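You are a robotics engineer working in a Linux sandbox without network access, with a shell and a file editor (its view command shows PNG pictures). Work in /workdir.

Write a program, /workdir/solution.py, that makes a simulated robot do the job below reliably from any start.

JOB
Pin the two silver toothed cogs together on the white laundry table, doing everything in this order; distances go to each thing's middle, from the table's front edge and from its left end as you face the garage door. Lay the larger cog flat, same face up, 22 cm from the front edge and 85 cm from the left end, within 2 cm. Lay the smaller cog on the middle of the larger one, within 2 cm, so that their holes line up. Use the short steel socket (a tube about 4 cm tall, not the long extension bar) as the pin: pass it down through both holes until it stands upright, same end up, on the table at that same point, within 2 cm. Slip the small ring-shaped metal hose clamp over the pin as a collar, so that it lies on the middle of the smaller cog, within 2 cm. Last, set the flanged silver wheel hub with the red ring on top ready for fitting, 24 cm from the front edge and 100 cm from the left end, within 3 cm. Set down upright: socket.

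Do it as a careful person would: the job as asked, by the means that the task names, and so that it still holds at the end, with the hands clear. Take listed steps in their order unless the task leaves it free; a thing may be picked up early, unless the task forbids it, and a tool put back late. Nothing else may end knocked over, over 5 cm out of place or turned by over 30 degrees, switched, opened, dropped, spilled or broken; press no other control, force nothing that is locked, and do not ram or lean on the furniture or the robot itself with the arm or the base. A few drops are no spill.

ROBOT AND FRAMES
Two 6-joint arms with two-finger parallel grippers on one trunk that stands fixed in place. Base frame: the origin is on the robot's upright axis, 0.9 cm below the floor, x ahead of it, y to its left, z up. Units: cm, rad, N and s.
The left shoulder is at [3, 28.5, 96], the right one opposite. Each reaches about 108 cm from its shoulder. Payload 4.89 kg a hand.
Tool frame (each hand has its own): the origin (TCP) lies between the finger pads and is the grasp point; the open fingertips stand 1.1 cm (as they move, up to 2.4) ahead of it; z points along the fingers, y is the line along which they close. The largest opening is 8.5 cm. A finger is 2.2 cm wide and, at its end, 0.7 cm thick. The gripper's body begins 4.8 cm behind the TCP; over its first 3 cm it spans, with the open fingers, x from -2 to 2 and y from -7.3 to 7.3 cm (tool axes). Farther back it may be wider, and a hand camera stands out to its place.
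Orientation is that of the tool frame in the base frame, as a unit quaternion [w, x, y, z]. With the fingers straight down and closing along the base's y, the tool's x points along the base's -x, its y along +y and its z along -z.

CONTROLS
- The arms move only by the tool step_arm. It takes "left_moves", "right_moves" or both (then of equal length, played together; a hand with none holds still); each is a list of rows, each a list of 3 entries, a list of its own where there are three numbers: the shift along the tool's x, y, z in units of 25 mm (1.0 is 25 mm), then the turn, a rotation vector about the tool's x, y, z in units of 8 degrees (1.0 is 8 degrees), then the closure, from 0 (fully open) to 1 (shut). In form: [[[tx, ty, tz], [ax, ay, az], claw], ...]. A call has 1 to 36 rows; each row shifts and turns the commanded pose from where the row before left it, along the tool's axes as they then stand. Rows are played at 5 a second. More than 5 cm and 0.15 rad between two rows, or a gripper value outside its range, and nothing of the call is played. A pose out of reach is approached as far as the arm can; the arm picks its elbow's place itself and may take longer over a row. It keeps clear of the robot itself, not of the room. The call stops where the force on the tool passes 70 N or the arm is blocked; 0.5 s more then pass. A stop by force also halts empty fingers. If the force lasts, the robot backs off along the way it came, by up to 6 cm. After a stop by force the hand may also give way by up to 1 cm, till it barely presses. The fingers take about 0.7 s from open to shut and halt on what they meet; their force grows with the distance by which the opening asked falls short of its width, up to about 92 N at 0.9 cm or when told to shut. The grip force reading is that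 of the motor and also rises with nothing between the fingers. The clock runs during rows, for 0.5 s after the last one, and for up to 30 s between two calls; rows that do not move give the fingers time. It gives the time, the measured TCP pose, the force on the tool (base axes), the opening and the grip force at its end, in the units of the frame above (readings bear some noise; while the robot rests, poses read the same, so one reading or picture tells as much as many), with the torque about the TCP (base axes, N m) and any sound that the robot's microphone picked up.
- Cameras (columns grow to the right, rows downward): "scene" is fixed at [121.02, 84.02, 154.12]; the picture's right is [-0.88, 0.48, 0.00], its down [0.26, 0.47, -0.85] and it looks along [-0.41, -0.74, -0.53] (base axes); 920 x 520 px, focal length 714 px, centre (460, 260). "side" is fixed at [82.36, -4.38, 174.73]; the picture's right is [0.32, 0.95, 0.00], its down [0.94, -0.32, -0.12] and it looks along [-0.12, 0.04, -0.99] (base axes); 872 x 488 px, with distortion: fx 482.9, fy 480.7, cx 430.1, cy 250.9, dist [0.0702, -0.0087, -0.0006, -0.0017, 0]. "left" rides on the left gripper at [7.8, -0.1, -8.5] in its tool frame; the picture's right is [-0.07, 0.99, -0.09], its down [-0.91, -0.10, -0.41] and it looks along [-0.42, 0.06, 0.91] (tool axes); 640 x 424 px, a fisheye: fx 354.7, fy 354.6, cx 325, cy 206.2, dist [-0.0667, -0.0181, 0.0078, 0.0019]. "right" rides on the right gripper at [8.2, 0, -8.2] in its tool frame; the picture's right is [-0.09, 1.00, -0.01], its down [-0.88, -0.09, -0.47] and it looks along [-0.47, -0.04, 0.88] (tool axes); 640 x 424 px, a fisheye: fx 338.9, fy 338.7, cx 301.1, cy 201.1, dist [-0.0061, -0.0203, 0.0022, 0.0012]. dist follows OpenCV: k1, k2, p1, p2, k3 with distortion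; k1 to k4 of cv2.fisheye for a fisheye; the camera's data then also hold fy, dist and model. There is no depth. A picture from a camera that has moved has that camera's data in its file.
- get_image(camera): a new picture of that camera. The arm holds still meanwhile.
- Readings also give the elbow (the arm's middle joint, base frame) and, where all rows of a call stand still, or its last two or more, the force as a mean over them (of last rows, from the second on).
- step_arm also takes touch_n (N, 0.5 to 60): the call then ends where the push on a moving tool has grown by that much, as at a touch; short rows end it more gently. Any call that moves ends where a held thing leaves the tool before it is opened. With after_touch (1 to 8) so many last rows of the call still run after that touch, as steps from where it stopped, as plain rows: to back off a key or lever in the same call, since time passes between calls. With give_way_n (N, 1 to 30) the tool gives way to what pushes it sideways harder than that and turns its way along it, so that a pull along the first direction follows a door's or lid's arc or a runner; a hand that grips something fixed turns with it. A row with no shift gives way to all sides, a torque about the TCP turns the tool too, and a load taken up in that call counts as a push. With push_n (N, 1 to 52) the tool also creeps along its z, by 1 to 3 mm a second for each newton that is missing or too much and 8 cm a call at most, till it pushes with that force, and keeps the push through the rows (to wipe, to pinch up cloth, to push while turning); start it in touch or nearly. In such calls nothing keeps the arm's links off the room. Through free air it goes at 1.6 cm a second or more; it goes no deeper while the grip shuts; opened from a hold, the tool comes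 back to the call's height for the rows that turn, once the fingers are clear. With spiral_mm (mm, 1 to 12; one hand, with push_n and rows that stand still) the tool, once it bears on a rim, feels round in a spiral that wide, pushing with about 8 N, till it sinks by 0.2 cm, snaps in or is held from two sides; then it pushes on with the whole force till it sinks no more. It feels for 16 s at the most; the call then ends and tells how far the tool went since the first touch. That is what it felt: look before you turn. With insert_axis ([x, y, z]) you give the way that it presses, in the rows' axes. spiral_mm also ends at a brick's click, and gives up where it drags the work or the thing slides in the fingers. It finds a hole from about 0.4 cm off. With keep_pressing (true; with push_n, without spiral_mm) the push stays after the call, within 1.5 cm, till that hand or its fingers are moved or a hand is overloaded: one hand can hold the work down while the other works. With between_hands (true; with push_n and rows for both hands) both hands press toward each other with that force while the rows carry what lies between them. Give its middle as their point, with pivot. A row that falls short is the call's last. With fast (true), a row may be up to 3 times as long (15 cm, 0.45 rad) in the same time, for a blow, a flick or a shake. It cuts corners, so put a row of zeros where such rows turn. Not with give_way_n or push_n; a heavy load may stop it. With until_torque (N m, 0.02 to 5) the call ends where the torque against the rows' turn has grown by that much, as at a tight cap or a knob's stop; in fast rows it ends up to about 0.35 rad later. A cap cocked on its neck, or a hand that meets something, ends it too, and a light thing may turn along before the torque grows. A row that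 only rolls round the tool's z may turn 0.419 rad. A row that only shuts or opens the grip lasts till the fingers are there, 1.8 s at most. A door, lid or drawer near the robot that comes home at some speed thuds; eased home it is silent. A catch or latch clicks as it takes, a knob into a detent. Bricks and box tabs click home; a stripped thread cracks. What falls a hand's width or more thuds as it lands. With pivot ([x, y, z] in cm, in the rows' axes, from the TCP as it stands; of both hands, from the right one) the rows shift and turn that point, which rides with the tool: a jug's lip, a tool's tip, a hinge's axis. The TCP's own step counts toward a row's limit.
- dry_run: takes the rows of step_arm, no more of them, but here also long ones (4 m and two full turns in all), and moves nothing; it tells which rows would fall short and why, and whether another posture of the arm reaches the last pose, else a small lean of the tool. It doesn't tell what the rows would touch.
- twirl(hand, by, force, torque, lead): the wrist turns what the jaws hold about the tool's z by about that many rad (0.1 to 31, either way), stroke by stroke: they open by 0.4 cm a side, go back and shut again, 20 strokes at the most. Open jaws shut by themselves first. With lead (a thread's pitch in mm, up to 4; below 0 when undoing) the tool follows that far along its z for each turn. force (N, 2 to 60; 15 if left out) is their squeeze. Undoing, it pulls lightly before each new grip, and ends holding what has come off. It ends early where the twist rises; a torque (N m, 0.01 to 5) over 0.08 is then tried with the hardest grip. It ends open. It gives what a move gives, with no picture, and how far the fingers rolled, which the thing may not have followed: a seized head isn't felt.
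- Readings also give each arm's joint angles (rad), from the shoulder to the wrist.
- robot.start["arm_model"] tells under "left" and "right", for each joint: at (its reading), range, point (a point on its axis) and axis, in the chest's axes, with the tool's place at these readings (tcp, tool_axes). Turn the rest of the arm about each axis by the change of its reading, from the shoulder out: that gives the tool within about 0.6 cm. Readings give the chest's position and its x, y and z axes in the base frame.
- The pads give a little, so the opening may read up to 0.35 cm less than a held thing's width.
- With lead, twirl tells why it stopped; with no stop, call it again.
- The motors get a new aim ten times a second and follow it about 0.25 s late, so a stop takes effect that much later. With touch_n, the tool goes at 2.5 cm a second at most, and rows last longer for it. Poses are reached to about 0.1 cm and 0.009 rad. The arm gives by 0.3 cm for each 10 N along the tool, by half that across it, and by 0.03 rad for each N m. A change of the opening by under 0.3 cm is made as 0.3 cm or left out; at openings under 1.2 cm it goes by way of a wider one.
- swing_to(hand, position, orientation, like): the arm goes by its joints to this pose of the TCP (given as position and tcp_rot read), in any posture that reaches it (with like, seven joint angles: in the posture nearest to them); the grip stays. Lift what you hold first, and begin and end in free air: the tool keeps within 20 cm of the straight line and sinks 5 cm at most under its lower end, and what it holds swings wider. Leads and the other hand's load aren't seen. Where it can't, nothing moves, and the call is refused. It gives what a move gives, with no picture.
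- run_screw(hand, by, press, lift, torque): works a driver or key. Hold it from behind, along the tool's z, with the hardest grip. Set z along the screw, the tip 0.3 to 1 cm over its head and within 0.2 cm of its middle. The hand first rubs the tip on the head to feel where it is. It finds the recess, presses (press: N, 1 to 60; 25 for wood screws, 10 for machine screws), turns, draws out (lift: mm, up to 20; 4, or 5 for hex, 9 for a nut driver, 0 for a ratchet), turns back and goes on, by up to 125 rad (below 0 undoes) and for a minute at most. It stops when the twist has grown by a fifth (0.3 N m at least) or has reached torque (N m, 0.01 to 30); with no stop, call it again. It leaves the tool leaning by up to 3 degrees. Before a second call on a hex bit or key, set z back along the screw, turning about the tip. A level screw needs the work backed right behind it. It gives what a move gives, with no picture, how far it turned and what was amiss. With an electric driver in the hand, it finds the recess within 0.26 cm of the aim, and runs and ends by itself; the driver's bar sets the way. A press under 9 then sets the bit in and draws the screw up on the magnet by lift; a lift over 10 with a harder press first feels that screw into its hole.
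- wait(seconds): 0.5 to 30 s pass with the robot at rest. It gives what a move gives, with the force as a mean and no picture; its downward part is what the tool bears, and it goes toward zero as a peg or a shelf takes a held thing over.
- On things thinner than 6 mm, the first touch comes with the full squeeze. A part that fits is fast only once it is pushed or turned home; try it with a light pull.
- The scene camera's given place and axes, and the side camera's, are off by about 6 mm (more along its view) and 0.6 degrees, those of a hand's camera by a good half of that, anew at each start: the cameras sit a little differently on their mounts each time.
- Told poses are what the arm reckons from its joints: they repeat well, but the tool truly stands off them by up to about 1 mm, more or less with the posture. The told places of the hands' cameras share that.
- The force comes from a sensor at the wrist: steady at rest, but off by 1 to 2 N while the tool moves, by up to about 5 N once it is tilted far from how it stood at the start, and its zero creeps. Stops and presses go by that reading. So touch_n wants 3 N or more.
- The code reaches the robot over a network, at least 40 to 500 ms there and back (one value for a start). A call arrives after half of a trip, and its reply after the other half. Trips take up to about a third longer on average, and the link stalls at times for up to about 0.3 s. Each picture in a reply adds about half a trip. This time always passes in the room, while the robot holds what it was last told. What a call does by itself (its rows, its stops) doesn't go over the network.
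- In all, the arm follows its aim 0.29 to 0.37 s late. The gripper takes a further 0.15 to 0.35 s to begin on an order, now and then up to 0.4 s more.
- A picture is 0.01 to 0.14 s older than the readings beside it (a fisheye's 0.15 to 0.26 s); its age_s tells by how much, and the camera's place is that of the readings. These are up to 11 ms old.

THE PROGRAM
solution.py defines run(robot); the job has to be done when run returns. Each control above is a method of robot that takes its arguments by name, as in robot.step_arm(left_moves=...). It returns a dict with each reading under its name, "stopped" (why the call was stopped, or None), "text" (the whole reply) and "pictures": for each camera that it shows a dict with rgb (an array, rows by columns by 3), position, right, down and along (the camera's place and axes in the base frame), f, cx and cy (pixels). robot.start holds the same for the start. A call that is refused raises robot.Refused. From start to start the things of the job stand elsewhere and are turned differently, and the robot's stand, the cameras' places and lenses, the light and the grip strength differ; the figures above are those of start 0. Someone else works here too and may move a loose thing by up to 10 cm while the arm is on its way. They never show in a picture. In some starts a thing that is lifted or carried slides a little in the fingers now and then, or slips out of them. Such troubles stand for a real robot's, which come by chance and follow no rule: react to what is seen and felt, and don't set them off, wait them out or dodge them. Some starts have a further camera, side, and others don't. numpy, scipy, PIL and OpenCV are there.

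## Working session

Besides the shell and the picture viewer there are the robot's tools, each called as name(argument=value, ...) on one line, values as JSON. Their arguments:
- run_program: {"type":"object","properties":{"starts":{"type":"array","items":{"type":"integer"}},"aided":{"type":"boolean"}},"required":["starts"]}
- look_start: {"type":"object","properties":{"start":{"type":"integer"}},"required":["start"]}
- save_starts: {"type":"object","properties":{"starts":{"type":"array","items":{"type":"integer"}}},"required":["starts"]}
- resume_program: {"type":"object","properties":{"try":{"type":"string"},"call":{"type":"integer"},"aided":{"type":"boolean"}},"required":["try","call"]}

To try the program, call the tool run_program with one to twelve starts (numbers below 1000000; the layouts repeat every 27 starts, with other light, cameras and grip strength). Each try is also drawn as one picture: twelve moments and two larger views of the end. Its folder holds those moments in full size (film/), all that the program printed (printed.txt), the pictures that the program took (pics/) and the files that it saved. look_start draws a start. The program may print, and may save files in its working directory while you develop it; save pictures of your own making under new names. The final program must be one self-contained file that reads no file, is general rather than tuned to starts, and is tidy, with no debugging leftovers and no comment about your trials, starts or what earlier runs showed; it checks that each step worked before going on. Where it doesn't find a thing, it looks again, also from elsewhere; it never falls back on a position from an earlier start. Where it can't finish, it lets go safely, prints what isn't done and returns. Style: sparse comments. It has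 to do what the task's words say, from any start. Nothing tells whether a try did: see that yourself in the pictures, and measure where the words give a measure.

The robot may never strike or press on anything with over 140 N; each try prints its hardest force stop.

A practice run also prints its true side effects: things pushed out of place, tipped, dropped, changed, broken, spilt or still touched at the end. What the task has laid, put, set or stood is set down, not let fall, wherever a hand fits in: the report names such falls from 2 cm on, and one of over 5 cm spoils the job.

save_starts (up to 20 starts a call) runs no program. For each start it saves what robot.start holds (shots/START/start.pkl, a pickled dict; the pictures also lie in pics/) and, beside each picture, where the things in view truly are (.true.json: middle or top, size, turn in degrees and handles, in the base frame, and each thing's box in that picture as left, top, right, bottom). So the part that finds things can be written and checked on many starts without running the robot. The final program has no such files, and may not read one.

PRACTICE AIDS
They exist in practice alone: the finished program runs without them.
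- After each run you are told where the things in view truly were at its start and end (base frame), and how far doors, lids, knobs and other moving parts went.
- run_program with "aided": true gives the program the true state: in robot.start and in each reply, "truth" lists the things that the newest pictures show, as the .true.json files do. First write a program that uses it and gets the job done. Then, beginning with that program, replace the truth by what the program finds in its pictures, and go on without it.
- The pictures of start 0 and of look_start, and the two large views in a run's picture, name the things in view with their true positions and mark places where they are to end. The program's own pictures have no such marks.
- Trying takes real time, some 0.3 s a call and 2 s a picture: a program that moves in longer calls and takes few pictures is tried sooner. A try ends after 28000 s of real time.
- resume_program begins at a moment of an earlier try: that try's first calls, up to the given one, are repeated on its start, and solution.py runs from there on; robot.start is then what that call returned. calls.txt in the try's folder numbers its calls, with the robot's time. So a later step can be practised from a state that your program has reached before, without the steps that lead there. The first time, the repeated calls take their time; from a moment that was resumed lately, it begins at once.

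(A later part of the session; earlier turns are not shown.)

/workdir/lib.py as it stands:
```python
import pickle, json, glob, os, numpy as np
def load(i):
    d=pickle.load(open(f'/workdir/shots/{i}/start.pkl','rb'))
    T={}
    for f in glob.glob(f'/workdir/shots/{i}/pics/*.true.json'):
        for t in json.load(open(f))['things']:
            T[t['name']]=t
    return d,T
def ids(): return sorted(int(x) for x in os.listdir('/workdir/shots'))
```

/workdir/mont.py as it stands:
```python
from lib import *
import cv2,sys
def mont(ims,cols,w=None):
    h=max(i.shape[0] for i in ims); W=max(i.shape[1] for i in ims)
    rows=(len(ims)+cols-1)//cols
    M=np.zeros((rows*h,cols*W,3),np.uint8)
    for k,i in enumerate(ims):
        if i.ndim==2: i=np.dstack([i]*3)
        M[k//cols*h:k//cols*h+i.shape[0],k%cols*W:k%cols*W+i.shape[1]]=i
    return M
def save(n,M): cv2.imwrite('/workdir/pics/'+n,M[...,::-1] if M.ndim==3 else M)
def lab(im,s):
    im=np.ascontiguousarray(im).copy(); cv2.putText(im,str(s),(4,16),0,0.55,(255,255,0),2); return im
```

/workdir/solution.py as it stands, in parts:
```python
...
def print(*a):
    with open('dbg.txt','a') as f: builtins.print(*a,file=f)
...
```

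run_program(starts=[1,2,3,5,7,8,9,10,11,12,14,16], aided=true)

```text
start 1: the program ran to its end; ended at 172 s after 143 calls; force stops 0; side effects: hub stands propped on something; picture: runs/006_start1/film.png
truly, at the start (base frame, cm): large greasy cog middle [74.8, -35.4, 76.9], turned -47.0 degrees; laundry table top [92.8, -25.5, 76.5], turned -96.0 degrees; small greasy cog middle [76.3, -10.0, 76.9], turned 84.0 degrees; ten mm socket middle [88.1, -5.9, 78.4], turned 138.0 degrees; hose clamp middle [61.3, -11.3, 77.1], turned -49.0 degrees; wheel hub middle [97.1, -33.2, 79.1], turned -162.0 degrees; face cloth middle [77.1, 16.5, 76.8], its own corners [[87.5, -1.3, 76.8], [94.7, 26.0, 76.8], [67.3, 33.6, 76.8], [60.2, 6.4, 76.8]], 100% lying open
truly, at the end (base frame, cm): large greasy cog middle [74.4, -35.0, 76.9], turned -49.0 degrees; laundry table top [92.8, -25.5, 76.5], turned -96.0 degrees; small greasy cog middle [73.9, -34.3, 77.8], turned 68.0 degrees; ten mm socket middle [74.1, -34.7, 78.4], turned 116.0 degrees; hose clamp middle [73.8, -34.5, 78.9], turned -125.0 degrees; wheel hub middle [78.5, -38.4, 80.1], turned -175.0 degrees; hub bearing middle [79.2, -38.9, 83.0], slid to 0.0 (shut 0.0, open 1.1); cereal box middle [118.4, -35.2, 85.5], turned -94.0 degrees; face cloth middle [112.6, -63.0, 77.8], its own corners [[118.1, -69.9, 76.8], [118.2, -69.1, 77.3], [120.3, -69.1, 77.4], [118.1, -70.1, 78.6]], 28% lying open; dish towel middle [68.9, -83.3, 77.0], its own corners [[79.6, -64.7, 76.8], [79.2, -64.9, 77.4], [71.9, -104.0, 77.4], [72.3, -104.1, 76.8]], 55% lying open
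truly, parts that move: hub bearing slides from 0 (shut) to 11 (open) mm: 0 at the start, 0 to 0 on the way, 0 at the end; clothespin jaw turns from 0 (shut) to 15 (open) degrees: -0 at the start, -0 to -0 on the way, -0 at the end; clothespin jaw turns from 0 (shut) to 15 (open) degrees: -0 at the start, -0 to -0 on the way, -0 at the end; clothespin jaw turns from 0 (shut) to 15 (open) degrees: -0 at the start, -0 to -0 on the way, -0 at the end

start 2: the program ran to its end; ended at 154 s after 143 calls; force stops 0; side effects: none; picture: runs/006_start2/film.png
truly, at the start (base frame, cm): large greasy cog middle [73.3, -15.6, 76.3], turned -89.0 degrees; laundry table top [94.3, -19.4, 75.9], turned -92.0 degrees; small greasy cog middle [77.9, -5.8, 76.3], turned 18.0 degrees; ten mm socket middle [89.2, -4.7, 77.8], turned -109.0 degrees; hose clamp middle [70.7, -30.4, 76.5], turned 126.0 degrees; wheel hub middle [88.5, -15.7, 78.5], turned -94.0 degrees; face cloth middle [75.7, 21.4, 76.2], its own corners [[87.4, 4.4, 76.2], [92.6, 32.0, 76.2], [64.8, 37.8, 76.2], [59.6, 10.1, 76.2]], 100% lying open; pet bowl middle [72.3, 49.5, 78.6], turned 119.0 degrees; hub bearing middle [88.5, -15.7, 81.6], slid to 0.0 (shut 0.0, open 1.1)
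truly, at the end (base frame, cm): large greasy cog middle [79.3, -18.9, 76.3], turned -94.0 degrees; laundry table top [94.3, -19.4, 75.9], turned -92.0 degrees; small greasy cog middle [79.3, -18.9, 77.2], turned 9.0 degrees; ten mm socket middle [79.3, -19.0, 77.8], turned -116.0 degrees; hose clamp middle [79.1, -18.6, 78.3], turned 123.0 degrees; wheel hub middle [80.8, -33.9, 78.5], turned -106.0 degrees; hub bearing middle [80.8, -33.9, 81.6], slid to 0.0 (shut 0.0, open 1.1); cereal box middle [121.3, -35.5, 84.9], turned -99.0 degrees; dish towel middle [74.6, -78.8, 76.4], its own corners [[83.9, -59.4, 76.2], [83.6, -59.6, 76.8], [79.1, -99.2, 76.8], [79.4, -99.3, 76.2]], 55% lying open; face cloth middle [116.8, -55.4, 77.2], its own corners [[122.7, -62.0, 76.2], [122.8, -61.1, 76.7], [124.8, -61.0, 76.8], [122.7, -62.2, 78.0]], 28% lying open
truly, parts that move: hub bearing slides from 0 (shut) to 11 (open) mm: 0 at the start, 0 to 0 on the way, 0 at the end; clothespin jaw turns from 0 (shut) to 15 (open) degrees: -0 at the start, -0 to -0 on the way, -0 at the end; clothespin jaw turns from 0 (shut) to 15 (open) degrees: -0 at the start, -0 to -0 on the way, -0 at the end; clothespin jaw turns from 0 (shut) to 15 (open) degrees: -0 at the start, -0 to -0 on the way, -0 at the end

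start 3: the program ran to its end; ended at 159 s after 143 calls; force stops 0; side effects: none; picture: runs/006_start3/film.png
truly, at the start (base frame, cm): large greasy cog middle [79.4, -35.5, 77.1], turned 168.0 degrees; laundry table top [98.3, -20.6, 76.7], turned -91.0 degrees; small greasy cog middle [80.6, -5.3, 77.1], turned 89.0 degrees; ten mm socket middle [100.0, -9.7, 78.6], turned 10.0 degrees; hose clamp middle [64.2, -23.8, 77.3], turned 3.0 degrees; wheel hub middle [107.4, -26.2, 79.3], turned -87.0 degrees; face cloth middle [78.9, 19.8, 77.0], its own corners [[90.9, 3.0, 77.0], [95.6, 30.8, 77.0], [67.6, 36.0, 77.0], [63.0, 8.2, 77.0]], 100% lying open; pet bowl middle [73.4, 47.2, 79.4], turned 84.0 degrees; dish towel middle [79.7, -80.4, 77.2], its own corners [[88.7, -60.8, 77.0], [88.3, -61.0, 77.6], [84.6, -100.7, 77.6], [85.0, -100.8, 77.0]], 55% lying open; kibble tub middle [93.3, 46.6, 83.7], turned -81.0 degrees
truly, at the end (base frame, cm): large greasy cog middle [83.3, -20.4, 77.1], turned 179.0 degrees; laundry table top [98.3, -20.6, 76.7], turned -91.0 degrees; small greasy cog middle [83.3, -20.5, 78.0], turned 78.0 degrees; ten mm socket middle [83.4, -20.5, 78.6], turned 6.0 degrees; hose clamp middle [83.7, -20.9, 79.1], turned -60.0 degrees; wheel hub middle [85.1, -35.4, 79.3], turned -91.0 degrees; hub bearing middle [85.1, -35.4, 82.4], slid to 0.0 (shut 0.0, open 1.1); dish towel middle [79.7, -80.4, 77.2], its own corners [[88.7, -60.8, 77.0], [88.3, -61.0, 77.6], [84.6, -100.7, 77.6], [85.0, -100.8, 77.0]], 55% lying open; face cloth middle [121.4, -56.2, 78.0], its own corners [[127.5, -62.6, 77.0], [127.6, -61.7, 77.5], [129.6, -61.6, 77.6], [127.5, -62.8, 78.7]], 28% lying open
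truly, parts that move: hub bearing slides from 0 (shut) to 11 (open) mm: 0 at the start, 0 to 0 on the way, 0 at the end; clothespin jaw turns from 0 (shut) to 15 (open) degrees: -0 at the start, -0 to -0 on the way, -0 at the end; clothespin jaw turns from 0 (shut) to 15 (open) degrees: -0 at the start, -0 to -0 on the way, -0 at the end; clothespin jaw turns from 0 (shut) to 15 (open) degrees: -0 at the start, -0 to -0 on the way, -0 at the end; clothespin jaw turns from 0 (shut) to 15 (open) degrees: -0 at the start, -0 to -0 on the way, -0 at the end

start 5: the program ran to its end; ended at 187 s after 143 calls; force stops 0; side effects: none; picture: runs/006_start5/film.png
truly, at the start (base frame, cm): large greasy cog middle [73.0, -15.5, 75.6], turned 99.0 degrees; laundry table top [103.6, -2.8, 75.1], turned -84.0 degrees; small greasy cog middle [76.1, 2.6, 75.6], turned 16.0 degrees; ten mm socket middle [96.7, 4.0, 77.0], turned 58.0 degrees; hose clamp middle [76.0, -5.7, 75.7], turned -129.0 degrees; wheel hub middle [101.0, -9.3, 77.7], turned -4.0 degrees; face cloth middle [79.5, 35.0, 75.4], its own corners [[93.4, 19.7, 75.4], [94.8, 47.9, 75.4], [66.4, 49.7, 75.4], [65.1, 21.6, 75.4]], 100% lying open
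truly, at the end (base frame, cm): large greasy cog middle [78.3, -22.5, 75.6], turned 99.0 degrees; laundry table top [103.6, -2.8, 75.1], turned -84.0 degrees; small greasy cog middle [78.3, -22.5, 76.5], turned -2.0 degrees; ten mm socket middle [78.3, -22.6, 77.0], turned 47.0 degrees; hose clamp middle [77.9, -22.9, 77.5], turned -150.0 degrees; wheel hub middle [92.3, -19.1, 77.7], turned -7.0 degrees; hub bearing middle [92.3, -19.1, 80.8], slid to 0.0 (shut 0.0, open 1.1); socket extension middle [104.8, 15.7, 75.7], turned 96.0 degrees; dish towel middle [92.2, -64.4, 75.7], its own corners [[98.8, -43.9, 75.4], [98.5, -44.2, 76.0], [99.5, -84.0, 76.0], [99.9, -84.0, 75.4]], 55% lying open; face cloth middle [130.8, -35.4, 76.4], its own corners [[137.6, -41.1, 75.4], [137.5, -40.2, 76.0], [139.5, -39.8, 76.1], [137.6, -41.3, 77.2]], 28% lying open
truly, parts that move: hub bearing slides from 0 (shut) to 11 (open) mm: 0 at the start, 0 to 0 on the way, 0 at the end; clothespin jaw turns from 0 (shut) to 15 (open) degrees: -0 at the start, -0 to -0 on the way, -0 at the end; clothespin jaw turns from 0 (shut) to 15 (open) degrees: -0 at the start, -0 to -0 on the way, -0 at the end; clothespin jaw turns from 0 (shut) to 15 (open) degrees: -0 at the start, -0 to -0 on the way, -0 at the end

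start 7: the program ran to its end; ended at 171 s after 141 calls; force stops 0; side effects: none; picture: runs/006_start7/film.png
truly, at the start (base frame, cm): large greasy cog middle [86.1, -22.7, 76.4], turned 97.0 degrees; laundry table top [95.3, -12.0, 75.9], turned -88.0 degrees; small greasy cog middle [80.8, 2.1, 76.4], turned -92.0 degrees; ten mm socket middle [90.5, 1.5, 77.8], turned 23.0 degrees; hose clamp middle [67.6, -33.8, 76.5], turned 144.0 degrees; wheel hub middle [102.0, -35.7, 78.5], turned -16.0 degrees; face cloth middle [73.5, 27.2, 76.2], its own corners [[86.5, 11.2, 76.2], [89.5, 39.2, 76.2], [61.3, 42.7, 76.2], [58.3, 14.7, 76.2]], 100% lying open
truly, at the end (base frame, cm): large greasy cog middle [80.3, -12.5, 76.4], turned 106.0 degrees; laundry table top [95.3, -12.0, 75.9], turned -88.0 degrees; small greasy cog middle [80.3, -12.5, 77.3], turned -100.0 degrees; ten mm socket middle [80.4, -12.4, 77.8], turned 11.0 degrees; hose clamp middle [80.1, -12.0, 78.3], turned 127.0 degrees; wheel hub middle [82.9, -27.4, 78.5], turned -9.0 degrees; hub bearing middle [82.9, -27.4, 81.6], slid to 0.0 (shut 0.0, open 1.1); pet bowl middle [66.3, 56.8, 78.7], turned 92.0 degrees; socket extension middle [104.6, 6.8, 76.5], turned 92.0 degrees; dish towel middle [80.3, -72.8, 76.5], its own corners [[88.1, -52.7, 76.2], [87.7, -52.9, 76.8], [86.4, -92.7, 76.8], [86.8, -92.8, 76.2]], 55% lying open; face cloth middle [120.5, -46.1, 77.2], its own corners [[126.9, -52.1, 76.2], [126.9, -51.3, 76.8], [129.0, -51.0, 76.9], [127.0, -52.3, 78.0]], 28% lying open
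truly, parts that move: hub bearing slides from 0 (shut) to 11 (open) mm: 0 at the start, 0 to 0 on the way, 0 at the end; clothespin jaw turns from 0 (shut) to 15 (open) degrees: -0 at the start, -0 to -0 on the way, -0 at the end; clothespin jaw turns from 0 (shut) to 15 (open) degrees: -0 at the start, -0 to -0 on the way, -0 at the end; clothespin jaw turns from 0 (shut) to 15 (open) degrees: -0 at the start, -0 to -0 on the way, -0 at the end

start 8: the program ran to its end; ended at 188 s after 143 calls; force stops 0; side effects: none; picture: runs/006_start8/film.png
truly, at the start (base frame, cm): large greasy cog middle [82.6, 48.2, 76.6], turned 21.0 degrees; laundry table top [81.3, 64.4, 76.1], turned -43.0 degrees; small greasy cog middle [64.5, 66.4, 76.6], turned 52.0 degrees; ten mm socket middle [75.3, 72.3, 78.0], turned -18.0 degrees; hose clamp middle [64.6, 35.7, 76.7], turned 62.0 degrees; wheel hub middle [83.2, 68.9, 78.7], turned 140.0 degrees; face cloth middle [38.3, 77.1, 76.4], its own corners [[58.8, 74.7, 76.4], [41.3, 96.8, 76.4], [18.7, 79.5, 76.4], [36.3, 57.4, 76.4]], 100% lying open
truly, at the end (base frame, cm): large greasy cog middle [71.1, 53.4, 76.6], turned 26.0 degrees; laundry table top [81.3, 64.4, 76.1], turned -43.0 degrees; small greasy cog middle [71.1, 53.4, 77.5], turned 39.0 degrees; ten mm socket middle [71.0, 53.4, 78.0], turned -32.0 degrees; hose clamp middle [71.0, 53.8, 78.5], turned 85.0 degrees; wheel hub middle [83.5, 44.7, 78.7], turned 123.0 degrees; hub bearing middle [83.5, 44.7, 81.8], slid to 0.0 (shut 0.0, open 1.1); socket extension middle [74.4, 83.8, 76.7], turned 137.0 degrees; cereal box middle [111.0, 75.1, 85.1], turned -14.0 degrees
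truly, parts that move: hub bearing slides from 0 (shut) to 11 (open) mm: 0 at the start, 0 to 0 on the way, 0 at the end; clothespin jaw turns from 0 (shut) to 15 (open) degrees: -0 at the start, -0 to -0 on the way, -0 at the end; clothespin jaw turns from 0 (shut) to 15 (open) degrees: -0 at the start, -0 to -0 on the way, -0 at the end; clothespin jaw turns from 0 (shut) to 15 (open) degrees: -0 at the start, -0 to -0 on the way, -0 at the end

start 9: the program ran to its end; ended at 183 s after 141 calls; force stops 0; side effects: none; picture: runs/006_start9/film.png
truly, at the start (base frame, cm): large greasy cog middle [87.7, -24.6, 76.0], turned 45.0 degrees; laundry table top [100.6, -7.7, 75.5], turned -85.0 degrees; small greasy cog middle [81.8, 6.3, 76.0], turned 67.0 degrees; ten mm socket middle [90.2, 7.7, 77.4], turned -30.0 degrees; hose clamp middle [64.9, -4.7, 76.1], turned -69.0 degrees; wheel hub middle [96.9, -8.6, 78.1], turned 95.0 degrees; face cloth middle [76.9, 30.4, 75.8], its own corners [[90.6, 15.0, 75.8], [92.3, 43.1, 75.8], [63.9, 45.2, 75.8], [62.3, 17.1, 75.8]], 100% lying open
truly, at the end (base frame, cm): large greasy cog middle [82.5, -16.8, 76.0], turned 49.0 degrees; laundry table top [100.6, -7.7, 75.5], turned -85.0 degrees; small greasy cog middle [82.4, -16.7, 76.9], turned 53.0 degrees; ten mm socket middle [82.4, -16.6, 77.4], turned -42.0 degrees; hose clamp middle [81.9, -16.8, 77.9], turned -146.0 degrees; wheel hub middle [89.0, -23.7, 78.1], turned 85.0 degrees; hub bearing middle [89.0, -23.7, 81.2], slid to 0.0 (shut 0.0, open 1.1); pet bowl middle [68.4, 56.4, 78.3], turned 69.0 degrees; cereal box middle [128.6, -14.4, 82.0], turned 37.0 degrees; dish towel middle [88.6, -69.1, 76.1], its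 own corners [[95.4, -48.7, 75.8], [95.0, -49.0, 76.4], [95.7, -88.8, 76.4], [96.0, -88.8, 75.8]], 55% lying open; face cloth middle [127.4, -40.5, 76.8], its own corners [[134.2, -46.3, 75.8], [134.1, -45.4, 76.4], [136.1, -45.0, 76.5], [134.2, -46.5, 77.6]], 28% lying open
truly, parts that move: hub bearing slides from 0 (shut) to 11 (open) mm: 0 at the start, 0 to 0 on the way, 0 at the end; clothespin jaw turns from 0 (shut) to 15 (open) degrees: -0 at the start, -0 to -0 on the way, -0 at the end; clothespin jaw turns from 0 (shut) to 15 (open) degrees: -0 at the start, -0 to -0 on the way, -0 at the end; clothespin jaw turns from 0 (shut) to 15 (open) degrees: -0 at the start, -0 to -0 on the way, -0 at the end; clothespin jaw turns from 0 (shut) to 15 (open) degrees: -0 at the start, -0 to -0 on the way, -0 at the end

start 10: the program ran to its end; ended at 159 s after 141 calls; force stops 0; side effects: none; picture: runs/006_start10/film.png
truly, at the start (base frame, cm): large greasy cog middle [82.6, -20.0, 77.3], turned 145.0 degrees; laundry table top [97.3, -9.5, 76.9], turned -86.0 degrees; small greasy cog middle [85.3, 4.6, 77.3], turned -163.0 degrees; ten mm socket middle [95.2, 3.0, 78.8], turned 157.0 degrees; hose clamp middle [68.9, 8.1, 77.5], turned -58.0 degrees; wheel hub middle [108.8, -24.0, 79.5], turned -6.0 degrees; face cloth middle [74.4, 29.1, 77.2], its own corners [[87.9, 13.4, 77.2], [90.0, 41.5, 77.2], [61.8, 44.2, 77.2], [59.6, 16.1, 77.2]], 100% lying open
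truly, at the end (base frame, cm): large greasy cog middle [82.4, -10.6, 77.3], turned 151.0 degrees; laundry table top [97.3, -9.5, 76.9], turned -86.0 degrees; small greasy cog middle [82.3, -10.8, 78.2], turned -171.0 degrees; ten mm socket middle [82.3, -10.7, 78.8], turned 152.0 degrees; hose clamp middle [81.9, -11.0, 79.3], turned -142.0 degrees; wheel hub middle [85.5, -25.3, 79.5], turned -4.0 degrees; hub bearing middle [85.5, -25.3, 82.6], slid to 0.0 (shut 0.0, open 1.1); pet bowl middle [67.7, 61.0, 79.6], turned 107.0 degrees; cereal box middle [124.9, -20.2, 83.4], turned -151.0 degrees; dish towel middle [84.1, -70.6, 77.4], its own corners [[91.3, -50.4, 77.2], [91.0, -50.6, 77.7], [90.8, -90.4, 77.7], [91.2, -90.5, 77.2]], 55% lying open; face cloth middle [123.6, -42.8, 78.2], its own corners [[130.2, -48.7, 77.2], [130.1, -47.8, 77.7], [132.1, -47.5, 77.8], [130.2, -48.9, 78.9]], 28% lying open
truly, parts that move: hub bearing slides from 0 (shut) to 11 (open) mm: 0 at the start, 0 to 0 on the way, 0 at the end; clothespin jaw turns from 0 (shut) to 15 (open) degrees: -0 at the start, -0 to -0 on the way, -0 at the end; clothespin jaw turns from 0 (shut) to 15 (open) degrees: -0 at the start, -0 to -0 on the way, -0 at the end

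start 11: the program ran to its end; ended at 161 s after 139 calls; force stops 0; side effects: none; picture: runs/006_start11/film.png
truly, at the start (base frame, cm): large greasy cog middle [87.5, -8.6, 77.1], turned 13.0 degrees; laundry table top [96.2, -5.2, 76.7], turned -83.0 degrees; small greasy cog middle [86.4, 12.2, 77.1], turned 179.0 degrees; ten mm socket middle [98.2, 8.2, 78.6], turned -160.0 degrees; hose clamp middle [74.1, -25.7, 77.3], turned -36.0 degrees; wheel hub middle [101.6, -16.0, 79.3], turned 108.0 degrees; face cloth middle [71.6, 32.3, 77.0], its own corners [[85.7, 17.3, 77.0], [86.6, 45.4, 77.0], [58.3, 46.8, 77.0], [57.3, 18.7, 77.0]], 100% lying open
truly, at the end (base frame, cm): large greasy cog middle [81.3, -7.0, 77.1], turned 16.0 degrees; laundry table top [96.2, -5.2, 76.7], turned -83.0 degrees; small greasy cog middle [81.3, -7.0, 78.0], turned 170.0 degrees; ten mm socket middle [81.4, -7.0, 78.6], turned -163.0 degrees; hose clamp middle [81.6, -7.4, 79.1], turned -50.0 degrees; wheel hub middle [85.0, -21.6, 79.3], turned 107.0 degrees; hub bearing middle [85.0, -21.6, 82.4], slid to 0.0 (shut 0.0, open 1.1); pet bowl middle [63.8, 59.0, 79.4], turned 77.0 degrees; face cloth middle [123.8, -37.3, 78.0], its own corners [[130.7, -42.9, 77.0], [130.6, -42.0, 77.5], [132.6, -41.6, 77.6], [130.7, -43.1, 78.7]], 28% lying open; dish towel middle [85.6, -66.9, 77.2], its own corners [[92.0, -46.3, 77.0], [91.6, -46.6, 77.5], [93.2, -86.4, 77.5], [93.6, -86.4, 77.0]], 55% lying open; socket extension middle [105.1, 14.2, 77.3], turned 97.0 degrees
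truly, parts that move: hub bearing slides from 0 (shut) to 11 (open) mm: 0 at the start, 0 to 0 on the way, 0 at the end; clothespin jaw turns from 0 (shut) to 15 (open) degrees: -0 at the start, -0 to -0 on the way, -0 at the end; clothespin jaw turns from 0 (shut) to 15 (open) degrees: -0 at the start, -0 to -0 on the way, -0 at the end; clothespin jaw turns from 0 (shut) to 15 (open) degrees: -0 at the start, -0 to -0 on the way, -0 at the end

start 12: the program ran to its end; ended at 191 s after 143 calls; force stops 0; side effects: none; picture: runs/006_start12/film.png
truly, at the start (base frame, cm): large greasy cog middle [75.2, -31.1, 76.1], turned -104.0 degrees; laundry table top [95.2, -14.1, 75.7], turned -87.0 degrees; small greasy cog middle [76.4, -3.9, 76.1], turned -17.0 degrees; ten mm socket middle [89.1, -7.3, 77.6], turned -78.0 degrees; hose clamp middle [61.8, -22.7, 76.3], turned -168.0 degrees; wheel hub middle [98.8, -6.8, 78.3], turned 95.0 degrees; face cloth middle [72.8, 24.8, 76.0], its own corners [[86.0, 8.9, 76.0], [88.6, 37.0, 76.0], [60.4, 40.1, 76.0], [57.8, 12.0, 76.0]], 100% lying open
truly, at the end (base frame, cm): large greasy cog middle [80.2, -14.9, 76.1], turned -93.0 degrees; laundry table top [95.2, -14.1, 75.7], turned -87.0 degrees; small greasy cog middle [80.2, -14.9, 77.0], turned -26.0 degrees; ten mm socket middle [80.2, -15.0, 77.6], turned -80.0 degrees; hose clamp middle [79.9, -14.7, 78.1], turned 125.0 degrees; wheel hub middle [83.1, -29.8, 78.3], turned 82.0 degrees; hub bearing middle [83.1, -29.8, 81.4], slid to 0.0 (shut 0.0, open 1.1); cereal box middle [121.0, -22.8, 84.7], turned -83.0 degrees; pet bowl middle [65.5, 52.6, 78.4], turned 90.0 degrees; dish towel middle [81.0, -75.1, 76.2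], its own corners [[88.5, -54.9, 76.0], [88.2, -55.1, 76.6], [87.4, -95.0, 76.6], [87.8, -95.0, 76.0]], 55% lying open; face cloth middle [120.9, -47.8, 77.0], its own corners [[127.4, -53.8, 76.0], [127.4, -52.9, 76.5], [129.4, -52.6, 76.6], [127.4, -54.0, 77.8]], 28% lying open
truly, parts that move: hub bearing slides from 0 (shut) to 11 (open) mm: 0 at the start, 0 to 0 on the way, 0 at the end; clothespin jaw turns from 0 (shut) to 15 (open) degrees: -0 at the start, -0 to -0 on the way, -0 at the end; clothespin jaw turns from 0 (shut) to 15 (open) degrees: -0 at the start, -0 to -0 on the way, -0 at the end; clothespin jaw turns from 0 (shut) to 15 (open) degrees: -0 at the start, -0 to -0 on the way, -0 at the end

start 14: the program ran to its end; ended at 224 s after 145 calls; force stops 0; side effects: none; picture: runs/006_start14/film.png
truly, at the start (base frame, cm): large greasy cog middle [72.4, -31.4, 77.2], turned 33.0 degrees; laundry table top [95.0, -24.2, 76.7], turned -96.0 degrees; small greasy cog middle [72.0, -2.8, 77.2], turned -88.0 degrees; ten mm socket middle [94.2, -11.6, 78.6], turned 14.0 degrees; hose clamp middle [63.5, -0.4, 77.3], turned -4.0 degrees; wheel hub middle [97.1, -22.9, 79.3], turned -19.0 degrees; face cloth middle [79.4, 17.9, 77.0], its own corners [[89.8, 0.0, 77.0], [97.0, 27.3, 77.0], [69.7, 35.0, 77.0], [62.5, 7.8, 77.0]], 100% lying open
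truly, at the end (base frame, cm): large greasy cog middle [80.2, -22.7, 77.2], turned 38.0 degrees; laundry table top [95.0, -24.2, 76.7], turned -96.0 degrees; small greasy cog middle [72.6, -8.0, 77.2], turned -93.0 degrees; ten mm socket middle [72.9, -8.0, 78.6], turned 21.0 degrees; hose clamp middle [73.3, -8.2, 78.2], turned -50.0 degrees; wheel hub middle [80.6, -37.9, 79.3], turned -28.0 degrees; hub bearing middle [80.6, -37.9, 82.4], slid to 0.0 (shut 0.0, open 1.1); socket extension middle [101.2, -6.5, 77.3], turned 84.0 degrees; dish towel middle [71.0, -82.0, 77.3], its own corners [[81.7, -63.3, 77.0], [81.4, -63.5, 77.6], [74.0, -102.6, 77.6], [74.4, -102.8, 77.0]], 55% lying open; face cloth middle [114.8, -61.7, 78.0], its own corners [[120.2, -68.6, 77.0], [120.4, -67.8, 77.6], [122.4, -67.8, 77.7], [120.2, -68.9, 78.8]], 28% lying open
truly, parts that move: hub bearing slides from 0 (shut) to 11 (open) mm: 0 at the start, 0 to 0 on the way, 0 at the end; clothespin jaw turns from 0 (shut) to 15 (open) degrees: -0 at the start, -0 to -0 on the way, -0 at the end; clothespin jaw turns from 0 (shut) to 15 (open) degrees: -0 at the start, -0 to -0 on the way, -0 at the end; clothespin jaw turns from 0 (shut) to 15 (open) degrees: -0 at the start, -0 to -0 on the way, -0 at the end; clothespin jaw turns from 0 (shut) to 15 (open) degrees: -0 at the start, -0 to -0 on the way, -0 at the end

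start 16: the program ran to its end; ended at 176 s after 139 calls; force stops 0; side effects: none; picture: runs/006_start16/film.png
truly, at the start (base frame, cm): large greasy cog middle [41.8, -77.2, 77.3], turned -74.0 degrees; laundry table top [64.2, -77.1, 76.9], turned -130.0 degrees; small greasy cog middle [60.7, -57.7, 77.3], turned 55.0 degrees; ten mm socket middle [76.5, -66.5, 78.8], turned -125.0 degrees; hose clamp middle [62.2, -70.3, 77.5], turned -126.0 degrees; wheel hub middle [71.7, -80.7, 79.5], turned -115.0 degrees; dish towel middle [12.3, -112.1, 77.4], its own corners [[31.6, -102.5, 77.2], [31.2, -102.4, 77.7], [3.4, -131.0, 77.7], [3.7, -131.3, 77.2]], 55% lying open
truly, at the end (base frame, cm): large greasy cog middle [52.8, -67.4, 77.3], turned -58.0 degrees; laundry table top [64.2, -77.1, 76.9], turned -130.0 degrees; small greasy cog middle [52.8, -67.4, 78.2], turned 43.0 degrees; ten mm socket middle [52.9, -67.4, 78.8], turned -134.0 degrees; hose clamp middle [52.5, -67.3, 79.3], turned 167.0 degrees; wheel hub middle [44.6, -80.2, 79.5], turned -129.0 degrees; hub bearing middle [44.6, -80.2, 82.6], slid to 0.0 (shut 0.0, open 1.1); socket extension middle [84.4, -70.3, 77.5], turned 50.0 degrees
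truly, parts that move: hub bearing slides from 0 (shut) to 11 (open) mm: 0 at the start, 0 to 0 on the way, 0 at the end; clothespin jaw turns from 0 (shut) to 15 (open) degrees: -0 at the start, -0 to -0 on the way, -0 at the end; clothespin jaw turns from 0 (shut) to 15 (open) degrees: -0 at the start, -0 to -0 on the way, -0 at the end; clothespin jaw turns from 0 (shut) to 15 (open) degrees: -0 at the start, -0 to -0 on the way, -0 at the end; clothespin jaw turns from 0 (shut) to 15 (open) degrees: -0 at the start, -0 to -0 on the way, -0 at the end
```

```bash
cd /workdir; cat >> lib.py <<'E'
import cv2
def log(run):
    L=pickle.load(open(f'/workdir/runs/{run}/log.pkl','rb'))
    T={}
    for e in L:
        e['pic']['rgb']=cv2.imdecode(e['pic']['rgb'],1)
        for t in e.get('truth') or []: T[t['name']]=t
        e['T']=dict(T)
    return L
def runs(pre): return sorted((os.path.basename(p) for q in pre for p in glob.glob(f'/workdir/runs/{q}*')),key=lambda s:(s[:3],int(s.split('start')[1])))
NAMES=dict(large='large greasy cog',small='small greasy cog',socket='ten mm socket',clamp='hose clamp',hub='wheel hub')
E
python3 -c "
from lib import *
for s,n in ((1,'large'),(5,'large'),(9,'large'),(14,'small')):
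    for e in log(f'006_start{s}'):
        if NAMES[n] in e['tag'] and e['tag'].split()[0] in ('top','gripped','lifted','beside'): t=e['T'][NAMES[n]]; print(s,e['tag'][:8],e['p'],e['width'],t['centre'],t['tilt'])
"; grep -h stopped runs/006*/dbg.txt | grep -v "changed by" | cut -c1-200; grep -c SHORT runs/006*/dbg.txt | grep -v :0; grep -h spiral runs/006*/dbg.txt | cut -c1-80; grep width runs/006*/dbg.txt | awk '{printf "%s/%s ", $3,$4; if (NR%5==0) print $1}'
```

```text
1 top larg [ 71.37 -36.71  86.48] 8.51 [74.8, -35.4, 76.9] 0
1 gripped  [ 74.78 -35.35  77.94] 7.92 [74.8, -35.3, 76.9] 0
1 lifted l [ 74.83 -35.44  79.88] 7.2 [74.8, -35.4, 76.9] 0
1 beside l [ 71.77 -27.31  79.89] 7.2 [74.8, -35.4, 76.9] 0
5 top larg [ 70.06 -17.69  85.17] 8.51 [73.0, -15.5, 75.6] 0
5 gripped  [ 73.13 -15.52  76.91] 7.28 [78.4, -22.5, 75.6] 0
5 lifted l [ 73.   -15.49  78.51] 7.24 [78.3, -22.5, 75.6] 0
5 beside l [83.22 -8.8  78.52] 7.24 [78.3, -22.5, 75.6] 0
9 top larg [ 84.51 -26.13  85.57] 8.51 [87.7, -24.6, 76.0] 0
9 gripped  [ 87.72 -24.65  77.  ] 7.81 [87.7, -24.6, 76.0] 0
9 lifted l [ 87.7  -24.63  78.89] 7.81 [87.7, -24.6, 77.9] 0
9 beside l [ 80.07 -13.21  78.93] 7.22 [82.4, -16.8, 76.0] 0
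14 top smal [69.34 -5.46 86.71] 8.53 [72.0, -2.8, 77.2] 0
14 gripped  [71.97 -2.8  78.63] 6.21 [72.0, -2.9, 77.2] 0
14 lifted s [71.93 -2.78 80.83] 6.21 [72.0, -2.9, 79.4] 0
14 beside s [ 72.79 -12.05  80.87] 5.56 [72.5, -8.0, 77.2] 0
   stopped stopped in row 3 (right hand): the held thing left the tool; the commanded pose is now the measured one [ 74.83 -35.44  79.88] [-1.1 -0.2  0.5]
   stopped stopped in row 5 (right hand): the held thing left the tool; the commanded pose is now the measured one [ 72.79 -12.05  80.87] [ 0.5  0.3 -1.1]
   stopped stopped in row 7 (right hand): the held thing left the tool; the commanded pose is now the measured one [ 80.07 -13.21  78.93] [ 0.5 -0.1 -0.2]
runs/006_start16/dbg.txt:1
  spiral [0.32743884 0.0615647  0.91514455] 53, 0.081]
7.92/40.0 6.19/26.8 1.71/35.4 4.12/45.1 5.12/45.5 runs/006_start1/dbg.txt:
7.94/47.5 6.38/48.2 1.71/38.2 3.27/47.7 5.09/42.0 runs/006_start10/dbg.txt:
7.94/64.2 6.27/50.5 1.75/51.3 4.1/64.4 5.09/51.6 runs/006_start11/dbg.txt:
7.92/31.9 6.4/32.4 1.72/25.3 4.12/40.1 5.08/28.4 runs/006_start12/dbg.txt:
7.88/18.7 6.21/19.0 1.76/23.6 / 4.13/25.3 runs/006_start14/dbg.txt:
5.16/24.9 7.72/18.1 6.4/23.9 1.75/22.9 3.27/30.9 runs/006_start16/dbg.txt:
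5.08/18.1 7.96/61.2 6.36/54.9 1.72/57.4 4.12/70.9 runs/006_start2/dbg.txt:
5.08/54.4 8.0/71.3 6.23/53.5 1.77/55.2 4.12/71.1 runs/006_start3/dbg.txt:
5.17/69.6 7.28/3.4 6.4/55.9 1.76/43.2 3.28/56.0 runs/006_start5/dbg.txt:
5.13/44.3 7.89/37.4 6.21/37.3 1.77/37.8 4.11/50.6 runs/006_start7/dbg.txt:
5.07/37.7 7.99/81.4 6.21/49.5 1.73/64.2 4.13/82.1 runs/006_start8/dbg.txt:
5.16/81.9 7.81/58.1 6.29/72.9 1.7/74.8 3.29/73.1 runs/006_start9/dbg.txt:
5.11/72.7 
```

```bash
cd /workdir; python3 -c "
from mont import *
ims=[]
for e in log('006_start5'):
    if 'large' in e['tag']: print(e['tag'][:8],e['T'][NAMES['large']]['centre'])
for r in runs(['005','006']):
    L=log(r)
    ims.append(lab(cv2.resize([e for e in L if e['tag']=='corner'][len(ims)%2]['pic']['rgb'],None,fx=.7,fy=.7,interpolation=cv2.INTER_AREA),r[4:]))
save('m.png',mont(ims,4))
"
```

```text
top larg [73.0, -15.5, 75.6]
hover la [78.6, -23.0, 75.6]
near lar [78.6, -23.0, 75.6]
gripped  [78.4, -22.5, 75.6]
lifted l [78.3, -22.5, 75.6]
beside l [78.3, -22.5, 75.6]
over lar [78.3, -22.5, 75.6]
down lar [78.3, -22.5, 75.6]
placed l [78.3, -22.5, 75.6]
```

View /workdir/pics/m.png

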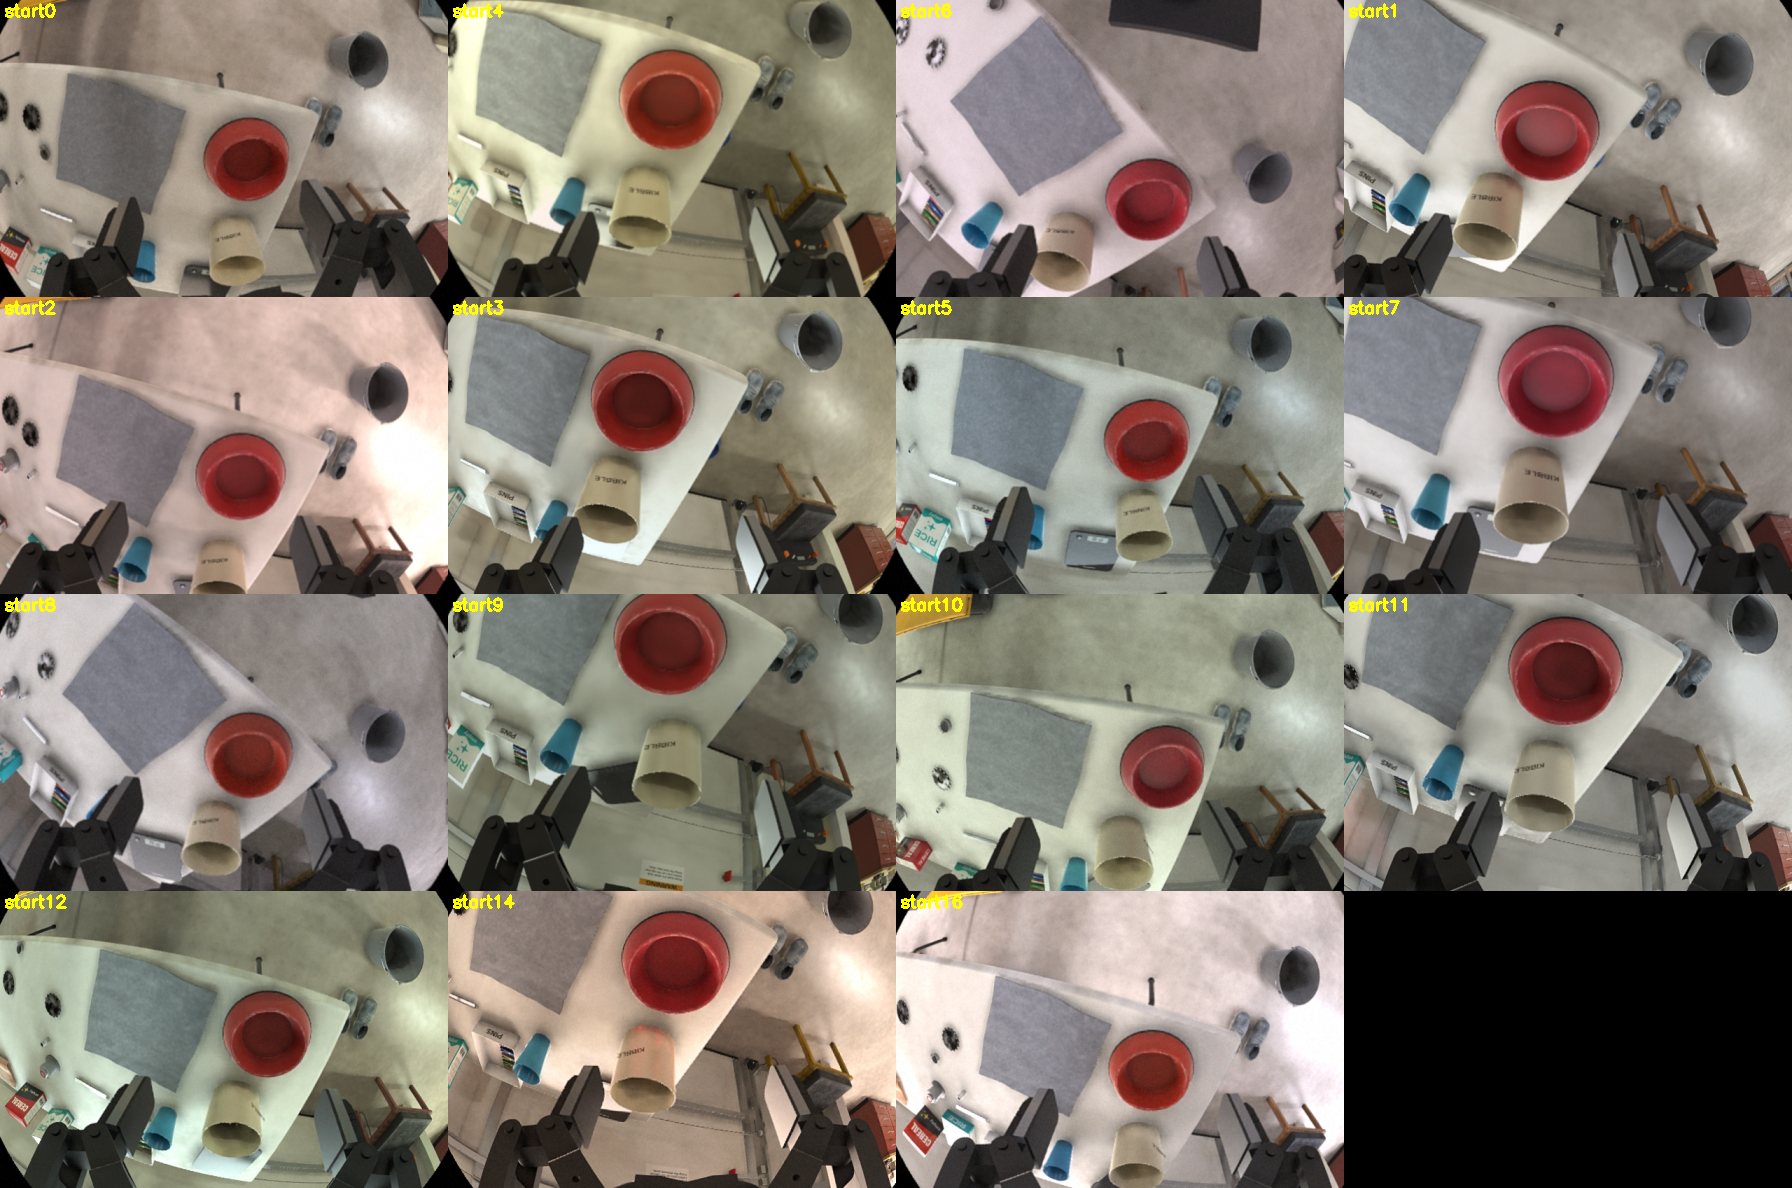

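```bash
cd /workdir; cat > view.py <<'E'
import numpy as np, cv2
def proj(c,P):
    X=(np.asarray(P,float)-c['position'])@np.array([c['right'],c['down'],c['along']]).T
    x,y,z=np.moveaxis(X,-1,0)
    if c.get('model')=='fisheye':
        r=np.hypot(x,y)+1e-9; t=np.arctan2(r,z); k=c['dist']; s=t*(1+k[0]*t**2+k[1]*t**4+k[2]*t**6+k[3]*t**8)/r; u,v=x*s,y*s
    else:
        u,v=x/z,y/z
        if 'dist' in c:
            k=c['dist']; r=u*u+v*v; s=1+k[0]*r+k[1]*r*r+k[4]*r**3
            u,v=u*s+2*k[2]*u*v+k[3]*(r+2*u*u),v*s+k[2]*(r+2*v*v)+2*k[3]*u*v
    return np.stack([c['cx']+c['f']*u,c['cy']+c.get('fy',c['f'])*v],-1)
def crop(c,P,r,size,gamma=1):
    u=proj(c,P); s=r*c['f']/np.linalg.norm(P-c['position']); k=size/2/s
    im=cv2.warpAffine(c['rgb'],np.array([[k,0,size/2-k*u[0]],[0,k,size/2-k*u[1]]]),(size,size),flags=cv2.INTER_CUBIC)
    return (255*(im/255)**gamma).astype(np.uint8)
E
python3 -c "
from mont import *; from view import *
ims=[]
for r in ['005_start0','005_start4','006_start2','006_start3','006_start8','006_start11','006_start12','006_start16']:
    L={e['tag']:e for e in log(r)}
    for t,n,rad in (('top','large',5),('placed','small',5),('beside','small',5),('top','socket',3),('hover','socket',3),('lifted','socket',3),('over','socket',4),('placed','socket',4),('top','clamp',3),('lifted','clamp',3),('placed','clamp',4)):
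        e=L[t+' '+NAMES[n]]; ims.append(crop(e['pic'],np.array(e['T'][NAMES[n]]['centre']),rad,180))
save('m.png',mont(ims,11))
"
```

```text
(no output)
```

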